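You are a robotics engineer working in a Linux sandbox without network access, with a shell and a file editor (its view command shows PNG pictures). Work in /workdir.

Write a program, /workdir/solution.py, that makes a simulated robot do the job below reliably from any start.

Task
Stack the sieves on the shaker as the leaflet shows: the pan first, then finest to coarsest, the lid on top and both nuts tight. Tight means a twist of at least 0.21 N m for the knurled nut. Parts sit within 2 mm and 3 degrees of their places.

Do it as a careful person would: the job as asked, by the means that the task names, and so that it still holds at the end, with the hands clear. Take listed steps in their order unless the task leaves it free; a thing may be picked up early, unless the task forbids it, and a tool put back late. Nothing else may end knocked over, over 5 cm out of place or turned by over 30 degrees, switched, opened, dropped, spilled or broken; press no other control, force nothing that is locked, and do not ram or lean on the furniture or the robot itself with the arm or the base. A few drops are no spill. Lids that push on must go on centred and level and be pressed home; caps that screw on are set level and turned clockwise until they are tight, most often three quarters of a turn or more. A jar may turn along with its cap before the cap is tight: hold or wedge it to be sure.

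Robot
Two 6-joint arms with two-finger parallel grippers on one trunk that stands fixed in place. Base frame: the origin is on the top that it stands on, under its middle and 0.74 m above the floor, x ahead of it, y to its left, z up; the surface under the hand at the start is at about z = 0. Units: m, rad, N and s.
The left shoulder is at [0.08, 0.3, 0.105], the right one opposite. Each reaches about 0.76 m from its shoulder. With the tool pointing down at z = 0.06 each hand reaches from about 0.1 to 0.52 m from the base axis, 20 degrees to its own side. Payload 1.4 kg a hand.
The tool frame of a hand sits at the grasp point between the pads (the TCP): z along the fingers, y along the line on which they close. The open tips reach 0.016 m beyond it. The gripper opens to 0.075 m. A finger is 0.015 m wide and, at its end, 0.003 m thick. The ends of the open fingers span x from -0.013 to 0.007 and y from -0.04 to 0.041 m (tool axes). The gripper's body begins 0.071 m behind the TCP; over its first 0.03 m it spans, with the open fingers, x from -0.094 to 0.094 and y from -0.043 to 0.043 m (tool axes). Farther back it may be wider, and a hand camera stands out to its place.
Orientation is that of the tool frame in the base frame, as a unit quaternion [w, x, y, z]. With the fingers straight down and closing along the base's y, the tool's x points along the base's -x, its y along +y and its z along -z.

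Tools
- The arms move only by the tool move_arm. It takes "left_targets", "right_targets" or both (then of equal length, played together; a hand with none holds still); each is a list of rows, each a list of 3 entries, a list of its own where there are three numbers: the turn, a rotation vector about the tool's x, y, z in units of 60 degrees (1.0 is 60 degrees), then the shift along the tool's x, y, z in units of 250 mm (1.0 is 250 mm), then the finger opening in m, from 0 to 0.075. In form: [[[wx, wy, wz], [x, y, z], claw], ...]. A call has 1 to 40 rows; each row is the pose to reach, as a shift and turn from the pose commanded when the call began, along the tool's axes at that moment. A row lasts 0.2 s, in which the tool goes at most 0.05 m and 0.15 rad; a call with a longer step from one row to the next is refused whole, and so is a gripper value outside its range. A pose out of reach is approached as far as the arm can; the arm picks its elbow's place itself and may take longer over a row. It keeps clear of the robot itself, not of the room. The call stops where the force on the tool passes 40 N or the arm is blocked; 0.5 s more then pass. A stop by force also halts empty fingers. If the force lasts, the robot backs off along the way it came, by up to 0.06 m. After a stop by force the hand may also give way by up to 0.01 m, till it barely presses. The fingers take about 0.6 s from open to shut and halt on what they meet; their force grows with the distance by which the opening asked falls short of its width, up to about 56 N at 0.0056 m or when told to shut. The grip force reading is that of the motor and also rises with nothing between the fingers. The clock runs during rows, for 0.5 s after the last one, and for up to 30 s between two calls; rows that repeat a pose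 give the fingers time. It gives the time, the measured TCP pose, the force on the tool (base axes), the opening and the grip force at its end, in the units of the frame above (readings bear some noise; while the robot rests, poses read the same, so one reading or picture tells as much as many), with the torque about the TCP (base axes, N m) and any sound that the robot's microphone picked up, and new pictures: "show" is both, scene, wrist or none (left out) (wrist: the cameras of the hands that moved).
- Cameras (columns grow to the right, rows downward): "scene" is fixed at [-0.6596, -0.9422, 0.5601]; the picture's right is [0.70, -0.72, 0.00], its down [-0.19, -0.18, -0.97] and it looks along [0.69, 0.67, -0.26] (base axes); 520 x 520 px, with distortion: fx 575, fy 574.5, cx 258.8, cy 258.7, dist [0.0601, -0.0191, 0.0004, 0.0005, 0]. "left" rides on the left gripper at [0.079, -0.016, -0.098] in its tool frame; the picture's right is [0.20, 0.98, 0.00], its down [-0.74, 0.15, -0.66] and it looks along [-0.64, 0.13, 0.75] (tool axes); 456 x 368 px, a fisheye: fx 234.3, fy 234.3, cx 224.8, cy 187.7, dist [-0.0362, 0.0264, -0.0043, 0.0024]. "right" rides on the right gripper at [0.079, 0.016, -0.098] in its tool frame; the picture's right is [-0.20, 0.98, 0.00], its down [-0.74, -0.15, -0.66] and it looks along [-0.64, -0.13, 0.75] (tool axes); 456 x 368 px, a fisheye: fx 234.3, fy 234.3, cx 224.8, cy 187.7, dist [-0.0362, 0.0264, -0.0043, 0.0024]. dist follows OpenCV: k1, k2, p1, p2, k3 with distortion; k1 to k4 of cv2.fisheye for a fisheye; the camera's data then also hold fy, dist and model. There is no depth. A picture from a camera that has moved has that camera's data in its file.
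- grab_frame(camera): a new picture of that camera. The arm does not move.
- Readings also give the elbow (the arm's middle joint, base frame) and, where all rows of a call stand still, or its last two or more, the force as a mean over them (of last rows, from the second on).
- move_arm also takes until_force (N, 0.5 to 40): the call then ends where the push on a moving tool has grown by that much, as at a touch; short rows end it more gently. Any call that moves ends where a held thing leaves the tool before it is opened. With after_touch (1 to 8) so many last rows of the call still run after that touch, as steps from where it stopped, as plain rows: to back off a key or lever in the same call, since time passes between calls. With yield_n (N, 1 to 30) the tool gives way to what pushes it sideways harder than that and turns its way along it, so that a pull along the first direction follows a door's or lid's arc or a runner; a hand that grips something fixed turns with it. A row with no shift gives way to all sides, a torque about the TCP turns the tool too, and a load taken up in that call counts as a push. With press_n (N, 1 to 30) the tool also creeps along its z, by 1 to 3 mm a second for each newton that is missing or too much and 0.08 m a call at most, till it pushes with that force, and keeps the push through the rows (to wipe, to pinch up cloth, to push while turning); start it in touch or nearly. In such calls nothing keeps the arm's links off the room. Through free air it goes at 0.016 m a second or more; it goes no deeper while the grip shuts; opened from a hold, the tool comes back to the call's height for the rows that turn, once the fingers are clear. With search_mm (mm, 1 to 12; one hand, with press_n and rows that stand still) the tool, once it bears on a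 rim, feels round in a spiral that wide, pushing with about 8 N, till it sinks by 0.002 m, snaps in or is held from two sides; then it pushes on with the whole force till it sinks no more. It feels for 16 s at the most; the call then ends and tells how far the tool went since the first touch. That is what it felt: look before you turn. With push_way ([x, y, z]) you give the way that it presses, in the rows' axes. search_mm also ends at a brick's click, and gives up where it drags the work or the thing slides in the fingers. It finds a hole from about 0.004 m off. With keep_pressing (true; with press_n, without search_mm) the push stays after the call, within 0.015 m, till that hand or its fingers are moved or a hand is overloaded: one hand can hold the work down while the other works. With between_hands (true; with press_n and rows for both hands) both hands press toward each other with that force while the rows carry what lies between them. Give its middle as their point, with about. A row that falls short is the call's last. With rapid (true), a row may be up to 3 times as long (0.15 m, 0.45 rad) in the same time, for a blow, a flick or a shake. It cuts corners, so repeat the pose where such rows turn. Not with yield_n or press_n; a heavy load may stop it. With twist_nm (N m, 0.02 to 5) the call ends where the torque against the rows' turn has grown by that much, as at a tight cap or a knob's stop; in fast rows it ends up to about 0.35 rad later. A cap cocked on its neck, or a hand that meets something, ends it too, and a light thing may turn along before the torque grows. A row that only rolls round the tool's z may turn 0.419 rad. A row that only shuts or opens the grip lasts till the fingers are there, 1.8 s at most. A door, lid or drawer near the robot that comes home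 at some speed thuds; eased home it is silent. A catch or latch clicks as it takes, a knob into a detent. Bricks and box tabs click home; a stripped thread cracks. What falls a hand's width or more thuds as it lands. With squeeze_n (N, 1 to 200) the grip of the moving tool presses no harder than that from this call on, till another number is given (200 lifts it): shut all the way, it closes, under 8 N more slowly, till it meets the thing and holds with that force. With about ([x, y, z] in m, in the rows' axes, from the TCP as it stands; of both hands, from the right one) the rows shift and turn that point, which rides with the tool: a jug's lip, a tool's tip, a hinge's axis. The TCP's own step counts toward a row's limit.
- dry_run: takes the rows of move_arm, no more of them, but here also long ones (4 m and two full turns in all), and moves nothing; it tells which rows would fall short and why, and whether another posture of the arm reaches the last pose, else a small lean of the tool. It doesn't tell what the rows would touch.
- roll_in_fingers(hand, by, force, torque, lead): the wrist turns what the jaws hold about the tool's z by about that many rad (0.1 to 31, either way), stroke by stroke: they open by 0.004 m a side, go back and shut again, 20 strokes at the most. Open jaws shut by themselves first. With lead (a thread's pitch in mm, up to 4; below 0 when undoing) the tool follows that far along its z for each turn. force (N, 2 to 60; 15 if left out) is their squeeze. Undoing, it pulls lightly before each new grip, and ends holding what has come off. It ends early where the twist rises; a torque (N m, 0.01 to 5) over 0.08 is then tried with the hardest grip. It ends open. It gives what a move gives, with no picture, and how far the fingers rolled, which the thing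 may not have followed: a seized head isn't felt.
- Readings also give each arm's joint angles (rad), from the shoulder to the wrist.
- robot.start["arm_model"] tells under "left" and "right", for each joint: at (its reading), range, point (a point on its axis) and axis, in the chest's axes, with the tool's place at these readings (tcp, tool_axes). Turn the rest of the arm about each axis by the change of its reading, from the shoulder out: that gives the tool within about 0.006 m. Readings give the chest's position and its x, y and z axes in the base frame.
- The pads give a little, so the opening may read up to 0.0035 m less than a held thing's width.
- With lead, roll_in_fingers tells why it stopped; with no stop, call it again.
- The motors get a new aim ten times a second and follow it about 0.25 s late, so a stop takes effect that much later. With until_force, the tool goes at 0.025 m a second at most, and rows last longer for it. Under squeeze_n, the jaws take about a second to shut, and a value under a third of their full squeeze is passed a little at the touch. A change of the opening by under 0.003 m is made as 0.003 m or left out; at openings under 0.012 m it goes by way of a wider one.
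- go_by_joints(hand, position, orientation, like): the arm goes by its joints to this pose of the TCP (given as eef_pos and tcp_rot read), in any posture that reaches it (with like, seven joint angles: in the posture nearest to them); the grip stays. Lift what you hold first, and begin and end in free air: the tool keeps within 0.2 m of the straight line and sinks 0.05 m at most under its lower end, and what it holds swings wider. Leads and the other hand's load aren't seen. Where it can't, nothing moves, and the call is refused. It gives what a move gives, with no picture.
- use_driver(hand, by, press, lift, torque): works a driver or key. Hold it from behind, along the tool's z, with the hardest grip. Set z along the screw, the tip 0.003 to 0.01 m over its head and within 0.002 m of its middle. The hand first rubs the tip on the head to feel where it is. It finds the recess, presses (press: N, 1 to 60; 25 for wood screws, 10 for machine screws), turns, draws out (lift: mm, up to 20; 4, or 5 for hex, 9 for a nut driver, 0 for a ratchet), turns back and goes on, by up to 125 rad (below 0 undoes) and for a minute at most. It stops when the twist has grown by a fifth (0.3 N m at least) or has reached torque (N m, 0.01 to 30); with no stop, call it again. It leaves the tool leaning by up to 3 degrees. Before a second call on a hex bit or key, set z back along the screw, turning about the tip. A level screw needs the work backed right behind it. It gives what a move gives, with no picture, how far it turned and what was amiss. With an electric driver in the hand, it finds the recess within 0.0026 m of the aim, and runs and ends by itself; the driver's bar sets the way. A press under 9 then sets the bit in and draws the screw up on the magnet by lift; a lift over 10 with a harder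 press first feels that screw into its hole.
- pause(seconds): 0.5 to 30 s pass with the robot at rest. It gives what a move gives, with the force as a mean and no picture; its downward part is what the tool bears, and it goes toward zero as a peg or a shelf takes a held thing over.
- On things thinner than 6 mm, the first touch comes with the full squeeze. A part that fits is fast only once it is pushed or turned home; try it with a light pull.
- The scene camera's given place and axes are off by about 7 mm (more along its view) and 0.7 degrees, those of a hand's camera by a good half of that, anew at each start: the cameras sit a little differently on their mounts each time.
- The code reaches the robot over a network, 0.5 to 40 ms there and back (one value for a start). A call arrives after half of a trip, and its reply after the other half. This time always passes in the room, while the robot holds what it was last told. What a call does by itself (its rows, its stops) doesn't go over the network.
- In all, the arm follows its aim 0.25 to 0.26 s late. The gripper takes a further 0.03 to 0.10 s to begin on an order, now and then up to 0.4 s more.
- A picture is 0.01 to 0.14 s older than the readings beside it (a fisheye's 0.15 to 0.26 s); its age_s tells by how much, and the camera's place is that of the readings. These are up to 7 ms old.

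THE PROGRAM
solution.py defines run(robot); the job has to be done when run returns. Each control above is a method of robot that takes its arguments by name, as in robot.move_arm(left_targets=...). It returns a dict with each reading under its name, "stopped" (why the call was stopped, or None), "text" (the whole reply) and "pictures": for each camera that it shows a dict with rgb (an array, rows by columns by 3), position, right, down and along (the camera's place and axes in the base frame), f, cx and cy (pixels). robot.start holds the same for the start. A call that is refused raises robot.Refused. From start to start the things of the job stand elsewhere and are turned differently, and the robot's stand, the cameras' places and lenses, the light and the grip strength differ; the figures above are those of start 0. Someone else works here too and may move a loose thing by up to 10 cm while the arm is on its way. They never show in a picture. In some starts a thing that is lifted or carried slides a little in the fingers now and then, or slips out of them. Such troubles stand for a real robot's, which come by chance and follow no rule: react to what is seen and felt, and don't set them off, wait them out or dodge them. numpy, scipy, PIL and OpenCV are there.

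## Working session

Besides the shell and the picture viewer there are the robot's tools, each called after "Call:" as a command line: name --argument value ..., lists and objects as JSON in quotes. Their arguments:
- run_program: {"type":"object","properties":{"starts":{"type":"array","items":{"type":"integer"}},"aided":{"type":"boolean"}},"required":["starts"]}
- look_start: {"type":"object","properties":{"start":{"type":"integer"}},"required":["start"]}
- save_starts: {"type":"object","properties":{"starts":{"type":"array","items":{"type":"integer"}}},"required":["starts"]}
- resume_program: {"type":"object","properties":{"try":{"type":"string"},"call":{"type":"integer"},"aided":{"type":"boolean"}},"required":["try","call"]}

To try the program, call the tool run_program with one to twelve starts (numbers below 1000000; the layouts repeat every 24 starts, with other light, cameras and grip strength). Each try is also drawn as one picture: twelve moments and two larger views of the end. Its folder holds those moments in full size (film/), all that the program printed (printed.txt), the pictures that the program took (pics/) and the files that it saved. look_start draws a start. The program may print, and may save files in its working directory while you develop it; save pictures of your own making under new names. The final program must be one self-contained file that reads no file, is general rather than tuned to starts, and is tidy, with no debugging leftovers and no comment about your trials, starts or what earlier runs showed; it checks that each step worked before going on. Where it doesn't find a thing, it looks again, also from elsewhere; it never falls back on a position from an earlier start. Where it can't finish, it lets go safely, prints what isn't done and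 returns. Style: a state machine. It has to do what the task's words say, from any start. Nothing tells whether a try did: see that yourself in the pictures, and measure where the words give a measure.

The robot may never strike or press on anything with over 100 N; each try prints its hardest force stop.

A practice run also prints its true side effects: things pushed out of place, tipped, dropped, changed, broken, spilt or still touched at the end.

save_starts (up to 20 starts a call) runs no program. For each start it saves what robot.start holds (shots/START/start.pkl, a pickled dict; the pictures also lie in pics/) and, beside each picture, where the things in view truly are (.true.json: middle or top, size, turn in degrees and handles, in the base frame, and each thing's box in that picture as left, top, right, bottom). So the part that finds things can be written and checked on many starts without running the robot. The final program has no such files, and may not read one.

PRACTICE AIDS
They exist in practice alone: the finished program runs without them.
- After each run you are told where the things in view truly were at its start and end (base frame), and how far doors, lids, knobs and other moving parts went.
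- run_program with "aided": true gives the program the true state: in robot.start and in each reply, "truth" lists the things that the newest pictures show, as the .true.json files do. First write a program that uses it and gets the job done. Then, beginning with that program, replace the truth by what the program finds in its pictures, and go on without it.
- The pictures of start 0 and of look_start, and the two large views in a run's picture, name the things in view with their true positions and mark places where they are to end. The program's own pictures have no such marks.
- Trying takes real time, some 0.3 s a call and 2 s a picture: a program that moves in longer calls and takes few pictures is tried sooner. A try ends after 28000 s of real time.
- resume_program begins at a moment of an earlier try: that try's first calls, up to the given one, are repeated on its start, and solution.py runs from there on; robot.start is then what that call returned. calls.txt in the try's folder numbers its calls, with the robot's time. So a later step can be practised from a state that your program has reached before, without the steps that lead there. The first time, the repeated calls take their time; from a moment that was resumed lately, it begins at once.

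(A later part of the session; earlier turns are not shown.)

```bash
cd /workdir; cat dev/src/70_job.py
```

```text
# ------------------------------------------------------------------ the job

EVERYTHING = PARTS + ['shaker']
SIGHTS = [(0.3, -1.0), (0.36, -0.3), (0.34, 0.45), (0.2, 0.8)]  # distance from an arm's base, and bearing outward
MORE_SIGHTS = [(0.2, -1.2), (0.2, -0.5), (0.45, -0.8), (0.48, -0.3), (0.45, 0.2), (0.3, -1.45), (0.33, 0.95), (0.2, 0.2)]
SLID = np.array([0.003, 0.001, 0.003, 0.02, 0.08, 0.02])  # how a part may have shifted in the fingers
LET_GO = np.array([0.0015, 0.0015, 0.0015, 0.025, 0.025, 0.015])  # how it may have shifted as they opened
SEATED = np.array([0.001, 0.001, 0.0004, 0.003, 0.003, 1])  # how much play it has in its seat
PROBES = (0, -0.0025, 0.0025, -0.005, 0.005)  # how far ahead of its seat a part is aimed at each try
MOST_SETBACKS, MOST_TRIES = 20, 8


def sight(side, distance, outward):
    return arm_base(side)[:2] + distance * np.array([np.cos(outward), SIDES[side] * np.sin(outward)])


def vantage(side, point):
    """The stance from which an arm has a good view of a point on the table."""
    heading = bearing(side, point)
    out = np.clip(length(point - arm_base(side)[:2]) - 0.08, 0.17, 0.42)
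    height, tilt = (np.interp(out, (0.17, 0.22, 0.42), values) for values in ((0.15, 0.17, 0.19), (0.06, 0.35, 0.5)))
    return np.r_[arm_base(side)[:2] + out * np.array([np.cos(heading), np.sin(heading)]), height, heading, tilt]


def way_ahead(tool):
    """The level direction in which a hand points."""
    return turn(Z, stance_of(tool)[3])[:3, X]


class Job:
    """The state machine: each state does one step, checks it and returns the next state."""

    def __init__(self, robot):
        self.robot = robot
        self.world = World({side: read_joints(robot.start, side) for side in SIDES})
        self.eyes = Eyes(robot, self.world)
        self.arms = {side: Arm(robot, self.world, side) for side in SIDES}
        self.arm = self.arms['left']  # the one at work
        self.parked = set()
        self.plan = None
        self.seated = {}  # part: the rod that it is on, or 0
        self.tight = set()
        self.tries = dict.fromkeys(PARTS, 0)  # how often a part was gone for
        self.misses = 0  # how often the held part did not get into its seat
        self.setbacks = 0
        self.given_up = False

    def run(self):
        state = self.wake
        while state and self.setbacks < MOST_SETBACKS + 4:
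            try:
                state = state()
            except (Setback, self.robot.Refused) as trouble:
                print(f'Setback in {state.__name__}: {trouble}.')
                self.setbacks += 1
                self.given_up |= self.setbacks >= MOST_SETBACKS
                state = self.recover
        self.report()

    def report(self):
        undone = [f'the {name} is not in its place' for name in PARTS if name not in self.seated]
        undone += [f'the {name} is not tight' for name in NUTS if name not in self.tight]
        print('Not done: ' + '; '.join(undone) + '.' if undone else 'The sieves are stacked, and the lid is clamped.')

    # -------------------------------------------------------------- looking and getting about

    def look(self, wanted=()):
        return self.eyes.look(self.arm.side, self.arm.gap, wanted)

    def watch(self, name, spread):
        """Measure a part, allowing for more and more of a shift; returns whether it was seen."""
        for scale in (0, 1, 3) if name in self.world.holder else (1, 3):
            self.world.loosen(name, scale * spread)
            if name in self.look():
                return True
        return False

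    def space(self, side):
        return Space(self.world, side, self.world.standing())

    def planner(self, name, ignore=()):
        idle = {side: self.world.joints[side] if side in self.parked else backward(side, stance_pose(self.berth(side)))
                for side in SIDES}
        return Planner(self.world, name, idle, ignore)

    def is_clear(self, side, tool, margin):
        return self.space(side).clearance(tool[None], self.arms[side].opening)[0] > margin

    def go(self, stance):
        arm = self.arm
        load = [(name, self.world.in_tool(name)) for name in self.world.holder]
        route = self.space(arm.side).route(stance_of(arm.tool), stance, max(arm.gap, arm.opening), *load)
        if route is None:
            raise Setback('there is no clear way')
        self.parked.discard(arm.side)
        arm.travel(route)

    def berth(self, side):
        """Where an arm waits, out of the other one's way."""
        space = Space(self.world, side, self.world.standing())
        space.other = []
        stances = np.array([vantage(side, sight(side, 0.2, outward)) for outward in (0.8, 0.6, 0.4, 0.2, 0)])
        return stances[space.clearance(stance_pose(stances), 0.075).clip(max=0.025).argmax()]

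    def park(self, side):
        if side not in self.parked:
            self.arm = self.arms[side]
            self.go(self.berth(side))
            self.parked.add(side)
            self.look(EVERYTHING)

    def use(self, side):
        self.park(other(side))
        self.arm = self.arms[side]
        return self.arm

    def look_round(self, sights, wanted):
        """Look at one (side, point) after the other until all wanted things are found."""
        for side, point in sights:
            if not self.eyes.lost & set(wanted):
                break
            if self.is_clear(side, stance_pose(vantage(side, point)), 0.02):
                self.use(side).opening = 0.075 if self.arms[side].opening > 0.07 else 0.02
                self.go(vantage(side, point))
                self.look(EVERYTHING)

    # -------------------------------------------------------------- measuring a part against its place

    def is_still_at(self, planned, within):
        """Whether the part that is gone for is seen where it was, with room for the hand."""
        plan = self.plan
        if plan.name not in self.look(EVERYTHING):
            self.eyes.lost.add(plan.name)
            return False
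        pose = self.world.pose(plan.name)
        moved = step_between(planned, pose)
        tools = shift(way_up(pose)) @ holding(pose, plan.heading, plan.grasp)
        return (length(moved[:3]) < within and (plan.name != 'lid' or abs(wrap(moved[5], np.pi)) < 0.12)
                and self.planner(plan.name).ease(plan.side, tools[None], handling(plan.name).opening)[0] > CRAMPED / 2)

    def target(self):
        """The pose at which the plan is to leave its part."""
        plan = self.plan
        if plan.spot is not None:
            return shift([*plan.spot, 0])
        return self.world.pose('shaker') @ seat_in_shaker(plan.name, plan.rod)

    def tool_at(self, offset):
        """The tool pose that brings the held part to an offset (in the shaker's axes) from its target."""
        plan = self.plan
        target = shift(self.world.pose('shaker')[:3, :3] @ offset) @ self.target()
        grasp = inverse(self.world.in_tool(plan.name))
        spin = wrap(plan.place_heading - stance_of(target @ grasp)[3])
        if plan.name == 'lid' and plan.spot is None:
            spin = np.pi * round(spin / np.pi)
        return target @ turn(Z, spin) @ grasp

    def misfit(self, pose):
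        """How far the part at this pose is beside its target and above it, and how much it leans."""
        off = inverse(self.target()) @ pose
        aside = length(off[:2, 3])
        if self.plan.name == 'lid':
            aside = length(np.abs(carry(off, [(ROD_Y, 0, 0), (-ROD_Y, 0, 0)])[:, :2]) - (ROD_Y, 0)).max()
        return aside, off[2, 3], lean_of(off)

    def is_home(self, slack):
        """A part that has missed its seat stands high and aslant."""
        aside, above, lean = self.misfit(self.world.pose(self.plan.name))
        if self.plan.name in NUTS:
            return aside < 0.005 * slack and above < 0.005 * slack and lean < 0.25
        return aside < 0.004 * slack and abs(above) < 0.002 * slack and lean < 0.035 * slack

    def is_gripping(self):
        return self.arm.opening == 0 and abs(self.arm.gap - handling(self.plan.name).width) < 0.002 + 0.1 * self.arm.gap

    def check_load(self):
        """Measure how the part lies in the fingers; returns whether it was seen to lie as the plan has it."""
        name = self.plan.name
        if not self.is_gripping():
            raise Setback(f'the {name} is not in the fingers')
        self.world.allow_slide(name)
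        if not self.watch(name, SLID):
            return False
        grasp = inverse(self.world.in_tool(name))
        slid = step_between(holding(np.eye(4), stance_of(grasp)[3], self.plan.grasp), grasp)
        return length(slid[3:]) < 0.25 and abs(slid[2]) < (0.007 if name in NUTS else 0.013)

    # -------------------------------------------------------------- states: finding the things

    def wake(self):
        for side, arm in self.arms.items():
            self.eyes.look(side, arm.gap, EVERYTHING, self.robot.start['pictures'][side])
            arm.anchor()
        return self.draw_back

    def draw_back(self):
        """Bring both hands in towards the robot, with the fingers narrow where they start close to the rods."""
        for side, self.arm in self.arms.items():
            if not self.is_clear(side, self.arm.tool, 0.03):
                self.arm.grip(0.02)
            self.go(vantage(side, sight(side, 0.2, 0)))
            self.arm.grip(0.075)
            self.look(EVERYTHING)
        return self.survey

    def survey(self):
        self.look_round([(side, sight(side, *place)) for places in (SIGHTS, MORE_SIGHTS) for side in SIDES for place in places],
                        EVERYTHING)
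        return self.choose

    def find(self):
        """Look for the missing things, first where they were last seen."""
        wanted = ['shaker'] if 'shaker' in self.eyes.lost else self.next_parts()
        places = [self.world.pose(name)[:2, 3] for name in wanted + UNNAMED if name in self.world.known]
        sights = [(side, place + step) for place in places for side in SIDES for step in ((0, 0), (-0.08, 0.05), (0.08, -0.05))
                  if length(place - arm_base(side)[:2]) < 0.55]
        sights += [(side, sight(side, *place)) for side in SIDES for place in SIGHTS + MORE_SIGHTS]
        self.look_round(sights, wanted)
        if set(wanted) <= self.eyes.lost:
            print(f'The {wanted[0]} is nowhere to be seen.')
            return self.finish
        return self.choose

    def next_parts(self):
        waiting = [name for name in PARTS if name not in self.seated]
        return waiting if set(waiting) <= set(NUTS) else waiting[:1]

    def choose(self):
        """Decide on the next part and on how to take it."""
        if self.given_up:
            return self.finish
        if not self.next_parts():
            return self.next_nut
        seen = [name for name in self.next_parts() if name not in self.eyes.lost]
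        if not seen or 'shaker' in self.eyes.lost:
            return self.find
        rods = [rod for rod in (1, -1) if rod not in self.seated.values()] if seen[0] in NUTS else [0]
        plans = [self.planner(name).best(rods) for name in seen if self.tries[name] < MOST_TRIES]
        self.plan = max(filter(None, plans), key=lambda plan: plan.ease - 0.3 * (plan.spot is not None), default=None)
        if self.plan is None:
            print(f'The {seen[0]} cannot be brought to its place.')
            return self.finish
        self.tries[self.plan.name] += 1
        return self.approach

    # -------------------------------------------------------------- states: moving one part

    def approach(self):
        """Go over the part and make sure that it is still there."""
        plan, arm = self.plan, self.use(self.plan.side)
        arm.opening = handling(plan.name).opening
        planned = self.world.pose(plan.name)
        self.go(stance_of(shift(way_up(planned)[-1]) @ holding(planned, plan.heading, plan.grasp)))
        return self.take if self.is_still_at(planned, 0.012) else self.choose

    def take(self):
        plan, arm, how = self.plan, self.arm, handling(self.plan.name)
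        planned = self.world.pose(plan.name)
        above = rise(0.025) @ holding(planned, plan.heading, plan.grasp)
        arm.move(above)
        arm.settle(above)
        if not self.is_still_at(planned, 0.008):
            return self.retreat
        arm.ease(blend(arm.tool, holding(self.world.pose(plan.name), plan.heading, plan.grasp), 5), 4)
        arm.grip(0, how.squeeze)
        if not self.is_gripping():
            raise Setback(f'the fingers missed the {plan.name}')
        shove = 0.0004 + 0.02 * footprint(plan.name)
        self.world.attach(plan.name, arm.side, [shove, 0.002, shove, 0.01, 0.01, 0.02], inverse(plan.grasp)[Y, 3])
        arm.weight_at = carry(self.world.in_tool(plan.name), [0.012 * UP])[0]
        self.eyes.fixed.discard(plan.name)
        self.misses = 0
        return self.lift

    def lift(self):
        """Raise the part straight up, clear of the table or of the seat that it missed."""
        name = self.plan.name
        pose, shaker = self.world.pose(name), self.world.pose('shaker')
        self.arm.weight = handling(name).weight
        height = LIFT
        if length(pose[:2, 3] - shaker[:2, 3]) < 0.09:
            height = seat_in_shaker(name)[2, 3] + way_in(name)[1, 2]
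        if height > pose[2, 3] + 0.004:
            self.arm.move(rise(height - pose[2, 3]) @ self.arm.tool)
        return self.carry if self.is_fit_to_seat() else self.put_aside

    def is_fit_to_seat(self):
        """A part that lies badly in the fingers is taken anew, but not for ever."""
        lies_well = self.check_load() or self.tries[self.plan.name] > MOST_TRIES / 2
        return lies_well and self.misses < len(PROBES) and not self.given_up

    def put_aside(self):
        """Choose a spot on the table for the held part."""
        if self.plan.spot is None:
            plan = self.planner(self.plan.name).aside(self.plan)
            if plan is None:
                self.misses = 0
                return self.bring_over
            self.plan = plan
        return self.carry

    def carry(self):
        if self.plan.spot is not None:
            self.go(stance_of(self.tool_at(LIFT * UP)))
            return self.set_down
        if self.misfit(self.world.pose(self.plan.name))[0] > 0.015:
            front = way_in(self.plan.name)[0]
            self.go(stance_of(self.tool_at(front)))
            if not self.is_fit_to_seat():
                return self.put_aside
            self.arm.move(self.tool_at(front), 0.05)
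            self.arm.settle(self.tool_at(front))
        return self.bring_over

    def bring_over(self):
        over = self.tool_at(way_in(self.plan.name)[1])
        if length(step_between(self.arm.tool, over)[3:]) > 0.2:
            self.go(stance_of(over))
        self.arm.move(over, 0.05)
        return self.line_up

    def set_down(self):
        self.check_load()
        self.arm.move(self.tool_at(0.015 * UP))
        self.check_load()
        self.arm.ease(blend(self.arm.tool, self.tool_at(0 * UP), 5), 2)
        self.arm.unload(self.tool_at(0 * UP))
        return self.let_go

    def line_up(self):
        """Hold the part just over its seat, and correct until the camera finds that it will dip in centred."""
        arm, name, entry = self.arm, self.plan.name, handling(self.plan.name).entry
        probe = PROBES[self.misses % len(PROBES)] * way_ahead(arm.tool)
        self.check_load()
        for round_ in range(6):
            hover = arm.dipped(shift(probe) @ self.tool_at(entry * UP), -HOVER)
            if length(step_between(arm.tool, hover)[:3]) > 0.006:
                arm.move(hover)
            arm.settle(hover, tries=2)
            self.check_load()
            pose = shift(-probe) @ self.world.pose(name)
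            aside, _, lean = self.misfit(arm.dipped(pose, self.misfit(pose)[1] - entry))
            if aside < 0.0009 + 0.0003 * round_ and lean < (0.1 if name in NUTS else 0.025 + 0.004 * round_):
                return self.lower
        raise Setback(f'the {name} could not be lined up')

    def lower(self):
        """Dip the part into the mouth of its seat and shake it down, in stages so that a catch is noticed early."""
        arm, name = self.arm, self.plan.name
        arm.dip(self.misfit(self.world.pose(name))[1] - handling(name).entry + 0.003)
        for height in (0.024, 0) if name == 'lid' else (0,):
            goal = self.tool_at(height * UP)
            arm.ease(blend(arm.tool, goal, int(length(goal[:3, 3] - arm.tool[:3, 3]) / 0.003) + 2), 2)
            if arm.tool[2, 3] - goal[2, 3] > 0.009:
                break
        arm.unload(goal)
        self.check_load()
        if self.is_home(slack=1.5):
            return self.centre if name in RINGS else self.let_go
        self.misses += 1
        return self.lift

    def centre(self):
        """A ring has some play in its seat, so shift it until it is on the shaker's axis."""
        arm, name, aim = self.arm, self.plan.name, np.zeros(3)
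        for _ in range(3):
            off = (self.world.pose(name) - self.target())[:2, 3]
            if length(off) < 0.0008:
                break
            aim[:2] -= off
            arm.weight = RING_HANDLING.weight
            arm.ease(shift(aim) @ self.tool_at(0.001 * UP), 4, 1.3)
            arm.unload(shift(aim) @ self.tool_at(0 * UP))
            self.check_load()
        return self.let_go

    def let_go(self):
        """Open the fingers and rise clear."""
        arm, plan = self.arm, self.plan
        self.world.detach(plan.name, [0] * 6)
        arm.grip(handling(plan.name).release)
        arm.weight = 0
        here = arm.tool
        arm.ease(blend(here, rise(0.012) @ here, 3), 2)
        arm.move(rise(0.04 if plan.spot is None else LIFT) @ here)
        return self.inspect

    def inspect(self):
        """Look whether the part has stayed where it was left, if need be also from farther back."""
        arm, name = self.arm, self.plan.name
        self.eyes.fixed.add(name)
        seen = self.watch(name, LET_GO)
        back = shift(0.01 * UP - 0.03 * way_ahead(arm.tool)) @ arm.tool
        if not seen and self.is_clear(arm.side, back, 0.01):
            arm.move(back)
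            seen = name in self.look()
        if seen and self.plan.spot is None and self.is_home(slack=1):
            self.seat(name, self.plan.rod)
        else:
            self.eyes.fixed.discard(name)
            if not seen:
                self.eyes.lost.add(name)
        return self.choose

    def seat(self, name, rod):
        print(f'The {name} is in its place.')
        self.seated[name] = rod

        def in_seat(state):
            return inverse(self.world.pose('shaker', state) @ seat_in_shaker(name, rod)) @ self.world.pose(name, state)

        self.world.observe(in_seat, turn(Z, yaw_of(in_seat(None))), np.diag(SEATED ** -2))

    # -------------------------------------------------------------- states: the nuts

    def next_nut(self):
        waiting = [name for name in NUTS if name not in self.tight]
        if not waiting:
            return self.finish
        self.plan = self.planner(waiting[0], RINGS + ['lid']).strokes()
        if self.plan is None:
            print(f'No hand can turn the {waiting[0]}.')
            return self.finish
        return self.reach_nut

    def reach_nut(self):
        plan, arm = self.plan, self.use(self.plan.side)
        arm.opening = NUT_HANDLING.release
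        self.go(stance_of(rise(0.03) @ holding(self.world.pose(plan.name), plan.heading, plan.grasp)))
        self.look()
        tool = holding(self.world.pose(plan.name), plan.heading, plan.grasp)
        arm.settle(rise(0.02) @ tool)
        arm.ease(blend(arm.tool, tool, 5), 4)
        return self.turn_nut

    def turn_nut(self):
        return self.finish

    # -------------------------------------------------------------- states: setbacks and the end

    def recover(self):
        """Find out what the hand holds after a setback."""
        arm = self.arm
        if not arm.anchored:
            arm.anchor()
        for name in list(self.world.holder):
            if self.is_gripping():
                self.misses += 2
                return self.lift
            self.world.detach(name, [0.01] * 6)
            self.eyes.lost.add(name)
            arm.weight = 0
        if arm.opening == 0:
            arm.grip(handling(self.plan.name).opening)
        return self.retreat

    def retreat(self):
        """Get the empty hand clear of what it is close to."""
        arm = self.arm
        higher = rise(0.04) @ arm.tool
        here, there = self.space(arm.side).clearance(np.array([arm.tool, higher]), arm.opening)
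        if here < 0.025 and there > here:
            arm.move(higher)
        self.look(EVERYTHING)
        return self.choose

    def finish(self):
        self.given_up = True
        for side in SIDES:
            self.park(side)
        return None


def run(robot):
    Job(robot).run()
```

```bash
cd /workdir; cat dev/src/10_geometry.py dev/src/20_world.py dev/src/30_models.py
```

```text
"""Stack the test sieves on their shaker, put the lid on and tighten both nuts.

The hand cameras fit edge models of the things; one Kalman filter keeps their
poses together with the errors of both arms. A state machine (class Job) finds,
takes, carries and seats one part after the other and checks every step.
"""
from contextlib import suppress
from dataclasses import dataclass

import cv2
import numpy as np
from scipy.spatial.transform import Rotation

# ------------------------------------------------------------------ the things (m)

RINGS = ['pan', 'blue sieve', 'green sieve', 'yellow sieve', 'red sieve', 'black sieve']
NUTS = ['first nut', 'second nut']
PARTS = RINGS + ['lid'] + NUTS
UNNAMED = [f'ring {k + 1}' for k in range(len(RINGS))]  # rings whose colour has not been seen yet

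RING_R, RING_H, RING_SKIRT = 0.0519, 0.034, 0.008
LID_R, LID_SKIRT, LID_TOP, KNOB_R, KNOB_TOP = 0.054, 0.006, 0.014, 0.0127, 0.038
BUSH_R, BUSH_TOP = 0.0118, 0.022
NUT_R, NUT_H, COLLAR_R, COLLAR_H = 0.0135, 0.015, 0.008, 0.005
PLATE_X, PLATE_Y, PLATE_FOOT, PLATE_TOP = 0.0608, 0.084, 0.0344, 0.045
PAN_SEAT, RING_PITCH, LID_SEAT = 0.047, 0.026, 0.205
ROD_Y, ROD_R, ROD_TOP = 0.070, 0.0037, 0.2496
THREAD_START = 0.2345  # height of a nut's underside where the thread takes it

# ------------------------------------------------------------------ poses

X, Y, Z = 0, 1, 2
UP = np.array([0.0, 0.0, 1.0])


def turn(axis, angle):
    """Rotation(s) about a coordinate axis as 4x4 matrices."""
    angle = np.asarray(angle, float)
    i, j = (axis + 1) % 3, (axis + 2) % 3
    pose = np.tile(np.eye(4), angle.shape + (1, 1))
    pose[..., i, i] = pose[..., j, j] = np.cos(angle)
    pose[..., j, i] = np.sin(angle)
    pose[..., i, j] = -np.sin(angle)
    return pose


def shift(offset):
    offset = np.asarray(offset, float)
    pose = np.tile(np.eye(4), offset.shape[:-1] + (1, 1))
    pose[..., :3, 3] = offset
    return pose


def rise(height):
    return shift(UP * height)


def inverse(pose):
    return np.linalg.inv(pose)


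def carry(pose, points):
    """Points (n, 3) as seen from the parent frame of the pose(s)."""
    return np.asarray(points, float) @ pose[..., :3, :3].swapaxes(-1, -2) + pose[..., None, :3, 3]


def upright(six):
    """Pose(s) from x, y, z, the lean about x and y, and the yaw."""
    six = np.asarray(six, float)
    return shift(six[..., :3]) @ turn(X, six[..., 3]) @ turn(Y, six[..., 4]) @ turn(Z, six[..., 5])


def six_of(pose):
    return np.r_[pose[:3, 3], Rotation.from_matrix(pose[:3, :3]).as_euler('XYZ')]


def nudge(pose, step):
    """The pose shifted by step[:3] and turned about its own origin by step[3:], in parent axes."""
    moved = shift(pose[:3, 3] + step[:3])
    moved[:3, :3] = Rotation.from_rotvec(step[3:]).as_matrix() @ pose[:3, :3]
    return moved


def step_between(start, end):
    """The step(s) for which nudge(start, step) is end."""
    spin = Rotation.from_matrix(end[..., :3, :3] @ start[..., :3, :3].swapaxes(-1, -2))
    return np.concatenate([end[..., :3, 3] - start[..., :3, 3], spin.as_rotvec()], -1)


def blend(start, end, count):
    step = step_between(start, end)
    return np.array([nudge(start, step * k / count) for k in range(count + 1)])


def lean_of(pose):
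    return np.arccos(np.clip(pose[2, 2], -1, 1))


def yaw_of(pose):
    return np.arctan2(pose[1, 0], pose[0, 0])


def wrap(angle, period=2 * np.pi):
    return (angle + period / 2) % period - period / 2


def grid(*axes):
    return np.stack(np.meshgrid(*axes, indexing='ij'), -1).reshape(-1, len(axes))


def length(vectors):
    return np.linalg.norm(vectors, axis=-1)


# ------------------------------------------------------------------ the arms

SIDES = {'left': 1, 'right': -1}
DOWN = np.diag([-1.0, 1.0, -1.0, 1.0])
UPPER_ARM, FOREARM, WRIST_DROP, SHOULDER_OUT = 0.264, (0.245, 0.060), 0.074, 0.02
WRIST_IN_TOOL = np.array([-0.044, 0.0, -0.1663])
PAD = np.array([0.0, 0.0, 0.008])  # where the fingers bear, in the tool frame
JOINT_LOW = np.array([-2.58, -1.535, 0.035, -1.535, -1.535, -2.059])
JOINT_HIGH = np.array([2.58, 2.059, 3.054, 1.535, 1.535, 2.059])


def other(side):
    return 'left' if side == 'right' else 'right'


def arm_base(side):
    return np.array([0.06, 0.3 * SIDES[side], 0.105])


def bearing(side, point):
    """Direction of a point from the arm's base."""
    base = arm_base(side)
    return np.arctan2(point[..., 1] - base[1], point[..., 0] - base[0])


def camera_mount(side):
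    sign = SIDES[side]
    return shift([0.0785, -0.016 * sign, -0.0984]) @ turn(Z, 2.9383 * sign) @ turn(Y, 0.7163) @ turn(Z, -np.pi / 2)


def link_frames(side, q):
    """Frames of the upper arm, forearm, wrist link and tool at joint angles q."""
    upper = shift(arm_base(side)) @ turn(Z, q[..., 0]) @ shift([SHOULDER_OUT, 0, 0]) @ turn(Y, q[..., 1])
    fore = upper @ rise(UPPER_ARM) @ turn(Y, q[..., 2] - np.pi / 2)
    wrist = fore @ shift([FOREARM[0], 0, FOREARM[1]]) @ turn(Y, q[..., 3] - np.pi / 2)
    tool = wrist @ rise(-WRIST_DROP) @ turn(X, q[..., 4]) @ turn(Z, q[..., 5]) @ DOWN @ shift(-WRIST_IN_TOOL)
    return upper, fore, wrist, tool


def forward(side, q):
    return link_frames(side, q)[-1]


def backward(side, tool):
    """Joint angles for tool pose(s); NaN where the arm is too short."""
    centre = carry(tool, [WRIST_IN_TOOL])[..., 0, :] - arm_base(side)
    swing = np.arctan2(centre[..., 1], centre[..., 0])
    hand = turn(Z, -swing) @ tool @ DOWN
    pitch = np.arctan2(hand[..., 0, 2], hand[..., 2, 2])
    out = length(centre[..., :2]) - SHOULDER_OUT + WRIST_DROP * np.sin(pitch)
    high = centre[..., 2] + WRIST_DROP * np.cos(pitch)
    fore = np.hypot(*FOREARM)
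    cosine = (out ** 2 + high ** 2 - UPPER_ARM ** 2 - fore ** 2) / (2 * UPPER_ARM * fore)
    bend = np.arccos(np.where(np.abs(cosine) <= 1, cosine, np.nan))
    shoulder = np.arctan2(out, high) - np.arctan2(fore * np.sin(bend), UPPER_ARM + fore * cosine)
    elbow = bend + np.arctan2(FOREARM[1], FOREARM[0])
    return np.stack([swing, shoulder, elbow, pitch + np.pi - shoulder - elbow,
                     np.arcsin(np.clip(-hand[..., 1, 2], -1, 1)),
                     np.arctan2(hand[..., 1, 0], hand[..., 1, 1])], -1)


def joint_room(q):
    """How far the joints are from their limits; a stretched elbow counts as a limit."""
    room = np.minimum(q - JOINT_LOW, JOINT_HIGH - q).min(-1)
    return np.nan_to_num(np.minimum(room, (q[..., 2] - 0.45) / 2), nan=-1.0)


def stance_pose(stance):
    """Tool pose(s) from x, y, z, the heading and the tilt of the fingers out of the vertical."""
    stance = np.asarray(stance, float)
    return shift(stance[..., :3]) @ turn(Z, stance[..., 3]) @ turn(Y, -stance[..., 4]) @ DOWN


def stance_of(tool):
    heading = np.arctan2(-tool[0, 1], tool[1, 1])
    ahead = tool[0, 2] * np.cos(heading) + tool[1, 2] * np.sin(heading)
    return np.r_[tool[:3, 3], heading, np.arctan2(ahead, -tool[2, 2])]


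# ------------------------------------------------------------------ what is known

WANDER = np.radians([0.2, 0.2, 0.25, 0.3, 0.3, 0.3])  # the share of the joint errors that changes with posture
ON_TABLE = (0.0003, 0.003, 0.003)  # spread of the height and the two leans of a thing that stands on the table


class World:
    """Kalman filter over the errors of the arms and cameras and the poses of the things."""

    def __init__(self, joints):
        spreads = {}
        for side in SIDES:
            spreads[side, 'zero'] = np.radians([1.0, 1.0, 1.2, 2.5, 2.0, 2.5])
            spreads[side, 'wander'] = WANDER
            spreads[side, 'base'] = [0.006, 0.006, 0.002]
            spreads[side, 'mount'] = [0.004] * 3 + [0.008] * 3
        for name in PARTS + UNNAMED + ['shaker']:
            spreads[name] = [0.0] * 6
        ends = np.cumsum([len(s) for s in spreads.values()])
        self.slot = {key: slice(end - len(s), end) for (key, s), end in zip(spreads.items(), ends)}
        self.mean = np.zeros(ends[-1])
        self.cov = np.diag(np.concatenate(list(spreads.values())) ** 2)
        self.joints = dict(joints)
        self.known = set()
        self.holder = {}  # name: (side, frame in the tool in which its pose is kept)
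        self.sites = []  # where things have been seen to stand

    def part(self, key, state=None):
        return (self.mean if state is None else state)[..., self.slot[key]]

    def joint_error(self, side, state=None):
        return self.part((side, 'zero'), state) + self.part((side, 'wander'), state)

    def tool(self, side, state=None):
        return shift(self.part((side, 'base'), state)) @ forward(side, self.joints[side] + self.joint_error(side, state))

    def joints_for(self, side, tools):
        """The readings at which the tool truly is at these poses."""
        return backward(side, shift(-self.part((side, 'base'))) @ tools) - self.joint_error(side)

    def mount(self, side, state=None):
        return camera_mount(side) @ upright(self.part((side, 'mount'), state))

    def camera(self, side, state=None):
        return self.tool(side, state) @ self.mount(side, state)

    def pose(self, name, state=None):
        pose = upright(self.part(name, state))
        if name in self.holder:
            side, frame = self.holder[name]
            return self.tool(side, state) @ frame @ pose
        return pose

    def in_tool(self, name, state=None):
        return self.holder[name][1] @ upright(self.part(name, state))

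    def standing(self, but=()):
        return {name: self.pose(name) for name in sorted(self.known) if name not in self.holder and name not in but}

    def linearise(self, pose_at):
        """A pose that depends on the state, and its derivative by the state."""
        poses = pose_at(self.mean + 1e-6 * np.eye(len(self.mean) + 1, len(self.mean), -1))
        return poses[0], step_between(poses[0], poses[1:]).T / 1e-6

    def expect(self, pose_at):
        pose, slope = self.linearise(pose_at)
        return pose, slope @ self.cov @ slope.T

    def observe(self, pose_at, measured, weight):
        """Take in a measured pose with the information matrix weight."""
        prior = self.mean.copy()
        for _ in range(3):
            pose, slope = self.linearise(pose_at)
            gain = self.cov @ slope.T @ np.linalg.solve(np.eye(6) + weight @ slope @ self.cov @ slope.T, weight)
            self.mean = prior + gain @ (step_between(pose, measured) + slope @ (self.mean - prior))
        self.cov -= gain @ slope @ self.cov
        self.cov = (self.cov + self.cov.T) / 2

    def arm_moved(self, side, joints):
        distance = length(joints - self.joints[side])
        self.joints[side] = joints
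        if distance > 0.003:
            keep, slot = np.exp(-0.04 - distance / 0.8), self.slot[side, 'wander']
            self.mean[slot] *= keep
            self.cov[slot] *= keep
            self.cov[:, slot] *= keep
            self.loosen((side, 'wander'), WANDER * np.sqrt(1 - keep ** 2))

    def loosen(self, key, spread):
        """Allow for a change by this much; that of a held thing is given in the tool's axes."""
        axes = np.kron(np.eye(2), self.holder[key][1][:3, :3]) if key in self.holder else np.eye(len(spread))
        self.cov[self.slot[key], self.slot[key]] += axes.T @ np.diag(np.square(spread)) @ axes

    def put(self, name, pose, spread):
        """Start afresh on a thing that stands at this pose."""
        slot = self.slot[name]
        self.holder.pop(name, None)
        self.known.add(name)
        self.mean[slot] = six_of(pose)
        self.cov[slot] = self.cov[:, slot] = 0
        self.loosen(name, spread)

    def derive(self, name, pose_at, spread, holder=None):
        """Set a thing's pose (in its holder's frame) to a function of the state."""
        slot = self.slot[name]
        pose, slope = self.linearise(pose_at)
        change = np.eye(len(self.mean))
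        change[slot] = slope
        self.cov = change @ self.cov @ change.T
        self.mean[slot] = six_of(pose)
        self.known.add(name)
        self.holder.pop(name, None)
        if holder:
            self.holder[name] = holder
        self.loosen(name, spread)

    def attach(self, name, side, spread, across):
        """The fingers have shut on a thing and drawn its origin to this y of the tool."""
        frame = inverse(self.tool(side)) @ shift(self.pose(name)[:3, 3])
        self.derive(name, lambda s: inverse(self.tool(side, s) @ frame) @ self.pose(name, s), spread, (side, frame))
        pinched = self.in_tool(name)
        pinched[Y, 3] = across
        self.observe(lambda state: self.in_tool(name, state), pinched, np.diag([0, 0.0004 ** -2, 0, 0, 0, 0]))

    def allow_slide(self, name):
        """A held thing may sink between the pads and pivot about them."""
        into = inverse(self.holder[name][1])
        pivot = np.r_[np.cross(into[:3, Y], self.part(name)[:3] - carry(into, [PAD])[0]), into[:3, Y]]
        ways = np.array([0.003 * np.r_[UP, 0, 0, 0], 0.06 * pivot])
        self.cov[self.slot[name], self.slot[name]] += ways.T @ ways
        self.loosen(name, [0.0002, 0.0001, 0.0002, 0.004, 0, 0.004])

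    def detach(self, name, spread):
        self.derive(name, lambda state: self.pose(name, state), spread)

    def rename(self, old, new):
        self.derive(new, lambda state: self.pose(old, state), [0] * 6)
        self.forget(old)

    def forget(self, name):
        self.holder.pop(name, None)
        self.known.discard(name)


# ------------------------------------------------------------------ what the things look like

# A tint says how brightness, red minus green and green minus blue change towards the inside of an edge.
DARK, BRIGHT, ANY = (-1, 0, 0), (1, 0, 0), (1, 1.5, 1.5)
BRASS, GREYER, DARK_GREY = (-0.3, 0.6, 1.2), (-0.3, -1.2, -1.6), (-0.8, -0.8, -1.1)
BAND_TINT = {'blue sieve': (0, -0.33, -0.94), 'green sieve': (0, -0.73, 0.68), 'yellow sieve': (0, 0.24, 0.97),
             'red sieve': (0, 1, 0), 'black sieve': DARK}
# Radius and height of the circles that show on the rounded edges of the things.
CIRCLES = {
    'bore': [0.0502, 0.0335], 'band top': [0.0519, 0.0328], 'band foot': [0.0519, 0.0089], 'pan top': [0.0518, 0.0332],
    'pan rim': [0.051, 0.0338], 'pan shoulder': [0.0518, 0.0083], 'pan foot': [0.048, 0.0003],
    'disc near': [0.054, 0.0136], 'disc far': [0.0534, 0.0144], 'disc foot': [0.0535, 0.0062],
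    'knob top': [0.0117, 0.0384], 'knob foot': [0.0126, 0.0155],
    'bush near': [0.0117, 0.0215], 'bush far': [0.0114, 0.0225], 'bush foot': [0.0115, 0.0069], 'bush bore': [0.0041, 0.022],
    'nut top': [0.0134, 0.015], 'nut foot': [0.0131, 0.0045], 'nut bore': [0.0041, 0.015], 'collar foot': [0.0085, 0.0008],
    'seat bore': [0.0497, 0.0533], 'seat top': [0.0555, 0.0533], 'seat floor': [0.0497, 0.045],
    'rod top': [0.0029, 0.2491]}
# Outline of a finger in the tool frame, with y counted from its pad.
FINGER_OUTER = np.array([(0.007, 0.0032, 0.0170), (0.007, 0.0080, -0.010), (0.007, 0.0205, -0.040)])
FINGER_INNER = np.array([(0.007, 0.0004, 0.0174), (-0.0057, 0.0, 0.016), (-0.0521, 0.0028, -0.035)])


def solids(name):
    """Upright cylinders (x, y, radius, bottom, top) that make up a thing, in its own frame."""
    if name in NUTS:
        return [(0, 0, NUT_R, COLLAR_H, NUT_H), (0, 0, COLLAR_R, 0, COLLAR_H)]
    if name == 'lid':
        return ([(0, 0, LID_R, LID_SKIRT, LID_TOP), (0, 0, 0.049, 0, LID_SKIRT), (0, 0, KNOB_R, LID_TOP, KNOB_TOP)]
                + [(x, 0, BUSH_R, LID_SKIRT, BUSH_TOP) for x in (-ROD_Y, ROD_Y)])
    if name == 'shaker':
        return [(0, 0, PLATE_X, 0, PLATE_TOP)] + [(0, y, ROD_R, 0, ROD_TOP) for y in (-ROD_Y, ROD_Y)]
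    return [(0, 0, RING_R, RING_SKIRT - 0.002, RING_H), (0, 0, 0.049, 0, RING_SKIRT)]


def edge(points, along, inward, tint):
    """Samples of an edge: the point, the stretch that it stands for, the way to the inside (or 0) and the tint."""
    return np.stack(np.broadcast_arrays(points, along, np.asarray(inward, float), np.asarray(tint, float)), 1)


def line(start, end, inward, tint, count):
    start, end = np.asarray(start, float), np.asarray(end, float)
    along = (end - start) / count
    return edge(start + (np.arange(count)[:, None] + 0.5) * along, along, inward, tint)


def arc(eye, circle, facing, inward, tint, count, centre=(0, 0)):
    """One of the CIRCLES: its near side (facing 1), far side (-1) or all of it (0); inward is (to the axis, up)."""
    radius, height = CIRCLES[circle]
    angle = (np.arange(count) + 0.5) * 2 * np.pi / count
    out = np.c_[np.cos(angle), np.sin(angle), np.zeros(count)]
    points = np.r_[centre, height] + radius * out
    samples = edge(points, np.cross(UP, out) * radius * 2 * np.pi / count, inward[1] * UP - inward[0] * out, tint)
    return samples[facing * (out * (eye - points)).sum(1) >= abs(facing) * 0.08 * length(eye - points)]


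def flanks(eye, centre, radius, bottom, top, tint, count=6):
    """The two outlines of an upright cylinder."""
    to_eye = eye[:2] - centre
    spread = np.arccos(min(radius / length(to_eye), 1))
    lines = []
    for angle in np.arctan2(to_eye[1], to_eye[0]) + np.array([spread, -spread]):
        out = np.array([np.cos(angle), np.sin(angle), 0])
        foot = np.r_[centre, 0] + radius * out
        lines.append(line(foot + bottom * UP, foot + top * UP, -out * (tint != ANY), tint, count))
    return np.vstack(lines)


def ring_edges(name, eye):
    """From afar the near side of the thin rim is one edge only. The pan's wall mirrors the table."""
    close = length(eye) < 0.23
    if name == 'pan' and not close:
        return [arc(eye, 'bore', 0, (1, 0), GREYER, 96)]
    if name == 'pan':
        return [arc(eye, 'bore', 1, (1, 0), DARK_GREY, 96), arc(eye, 'pan top', 1, (0, 1), BRIGHT, 72),
                arc(eye, 'pan rim', -1, (0, 0), ANY, 96), arc(eye, 'pan shoulder', 1, (0, 0), ANY, 72),
                arc(eye, 'pan foot', 1, (0, 0), ANY, 72), flanks(eye, (0, 0), RING_R, 0.009, 0.032, ANY)]
    bore = arc(eye, 'bore', 0 if close else -1, (1, 0), DARK, 96)
    if name in BAND_TINT:
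        tint = BAND_TINT[name]
        return [bore, flanks(eye, (0, 0), RING_R, 0.010, 0.032, tint),
                arc(eye, 'band top', 1, (0, -1), tint, 120), arc(eye, 'band foot', 1, (0, 1), tint, 120)]
    return [bore, flanks(eye, (0, 0), RING_R, 0.009, 0.032, ANY),
            arc(eye, 'band top', 1, (0, 0), ANY, 96), arc(eye, 'band foot', 1, (0, 0), ANY, 96)]


def lid_edges(eye):
    edges = [arc(eye, 'disc near', 1, (0, 1), BRIGHT, 96), arc(eye, 'disc far', -1, (0, 0), ANY, 96),
             arc(eye, 'disc foot', 1, (0, 0), ANY, 72),
             arc(eye, 'knob top', -1, (1, 0), DARK, 30), arc(eye, 'knob foot', 1, (1, 0), DARK, 30),
             flanks(eye, (0, 0), KNOB_R, LID_TOP + 0.003, KNOB_TOP - 0.003, DARK)]
    for centre in (-ROD_Y, 0), (ROD_Y, 0):
        edges += [arc(eye, 'bush near', 1, (0, 1), BRIGHT, 24, centre), arc(eye, 'bush far', -1, (0, 0), ANY, 24, centre),
                  arc(eye, 'bush foot', 1, (0, 0), ANY, 24, centre), arc(eye, 'bush bore', 0, (1, 0), DARK, 16, centre),
                  flanks(eye, centre, BUSH_R, LID_SKIRT + 0.002, BUSH_TOP - 0.002, ANY)]
    return edges


def nut_edges(eye):
    return [arc(eye, 'nut top', -1, (1, 0), BRASS, 40), arc(eye, 'nut foot', 1, (1, 0), BRASS, 40),
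            arc(eye, 'collar foot', 1, (1, 0), BRASS, 24), arc(eye, 'nut bore', 0, (1, 0), (-0.5, -0.3, -0.6), 16),
            flanks(eye, (0, 0), NUT_R, COLLAR_H + 0.001, NUT_H - 0.001, BRASS, 4)]


def shaker_edges(eye):
    edges = [arc(eye, 'seat bore', 0, (1, 0), (-2, 0, 0), 72), arc(eye, 'seat top', 1, (1, 0), (2, 0, 0), 72),
             arc(eye, 'seat floor', -1, (1, 0), (2, 0, 0), 72)]
    corners = np.array([(1, -1), (1, 1), (-1, 1), (-1, -1)]) * [PLATE_X, PLATE_Y]
    for start, end in zip(corners, np.roll(corners, -1, 0)):
        out = np.r_[start + end, 0] / length(start + end)
        height = PLATE_FOOT if out[:2] @ (eye[:2] - start) > 0 else PLATE_TOP
        margin = 0.04 * (end - start)
        edges.append(line([*start + margin, height], [*end - margin, height], -out, DARK, 30))
    for y in (-ROD_Y, ROD_Y):
        edges += [flanks(eye, (0, y), ROD_R, 0.06, ROD_TOP - 0.004, ANY, 45),
                  arc(eye, 'rod top', -1 if eye[2] > ROD_TOP else 1, (0, 0), ANY, 10, (0, y))]
    return edges


def finger_edges(gap):
    edges = []
    for sign in (1, -1):
        outer, inner = ((points + [0, gap / 2, 0]) * [1, sign, 1] for points in (FINGER_OUTER, FINGER_INNER))
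        edges += [line(outer[0], outer[1], (0, -sign, 0), DARK, 14), line(outer[1], outer[2], (0, -sign, 0), DARK, 20),
                  line(inner[1], inner[2], (0, sign, 0), DARK, 36), line(inner[0], inner[1], (0, sign, 0), DARK, 6),
                  line(inner[0], outer[0], -UP, DARK, 3)]
    return np.vstack(edges)


def hand_hulls(gap):
    """Convex pieces of the hand that its camera sees, in the tool frame."""
    cuts = [(-0.013, 0.003, 0.016), (-0.025, 0.007, -0.01), (-0.075, 0.026, -0.052), (-0.088, 0.026, -0.068)]
    rings = np.array([[(x, y + gap / 2, z) for x in (back, 0.008) for y in (0, thick)] for back, thick, z in cuts])
    fingers = [np.vstack(rings[k:k + 2]) * [1, sign, 1] for k in range(3) for sign in (1, -1)]
    return fingers + [grid((-0.09, 0.01), np.linspace(-0.05, 0.05, 5), (-0.063, -0.16))]


def unhidden(points, eye, blocks):
    """Which points can be seen from the eye past the cylinders."""
    free = np.ones(len(points), bool)
    sight = eye - points
    for x, y, radius, bottom, top in blocks:
        first, last = np.sort((np.array([[bottom + 0.0006], [top - 0.0006]]) - points[:, 2]) / sight[:, 2], 0).clip(0, 1)
        offset = points[:, :2] - (x, y)
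        nearest = np.clip(-(offset * sight[:, :2]).sum(1) / (sight[:, :2] ** 2).sum(1), first, last)
        free &= (last <= first) | (length(offset + nearest[:, None] * sight[:, :2]) > radius - 0.0006)
    return free


def thing_edges(name, eye):
    """The edges of a thing that show from an eye in its own frame."""
    if name in NUTS:
        edges = nut_edges(eye)
    elif name == 'lid':
        edges = lid_edges(eye)
    elif name == 'shaker':
        edges = shaker_edges(eye)
    else:
        edges = ring_edges(name, eye)
    edges = np.vstack(edges)
    return edges[unhidden(edges[:, 0], eye, solids(name))]
```

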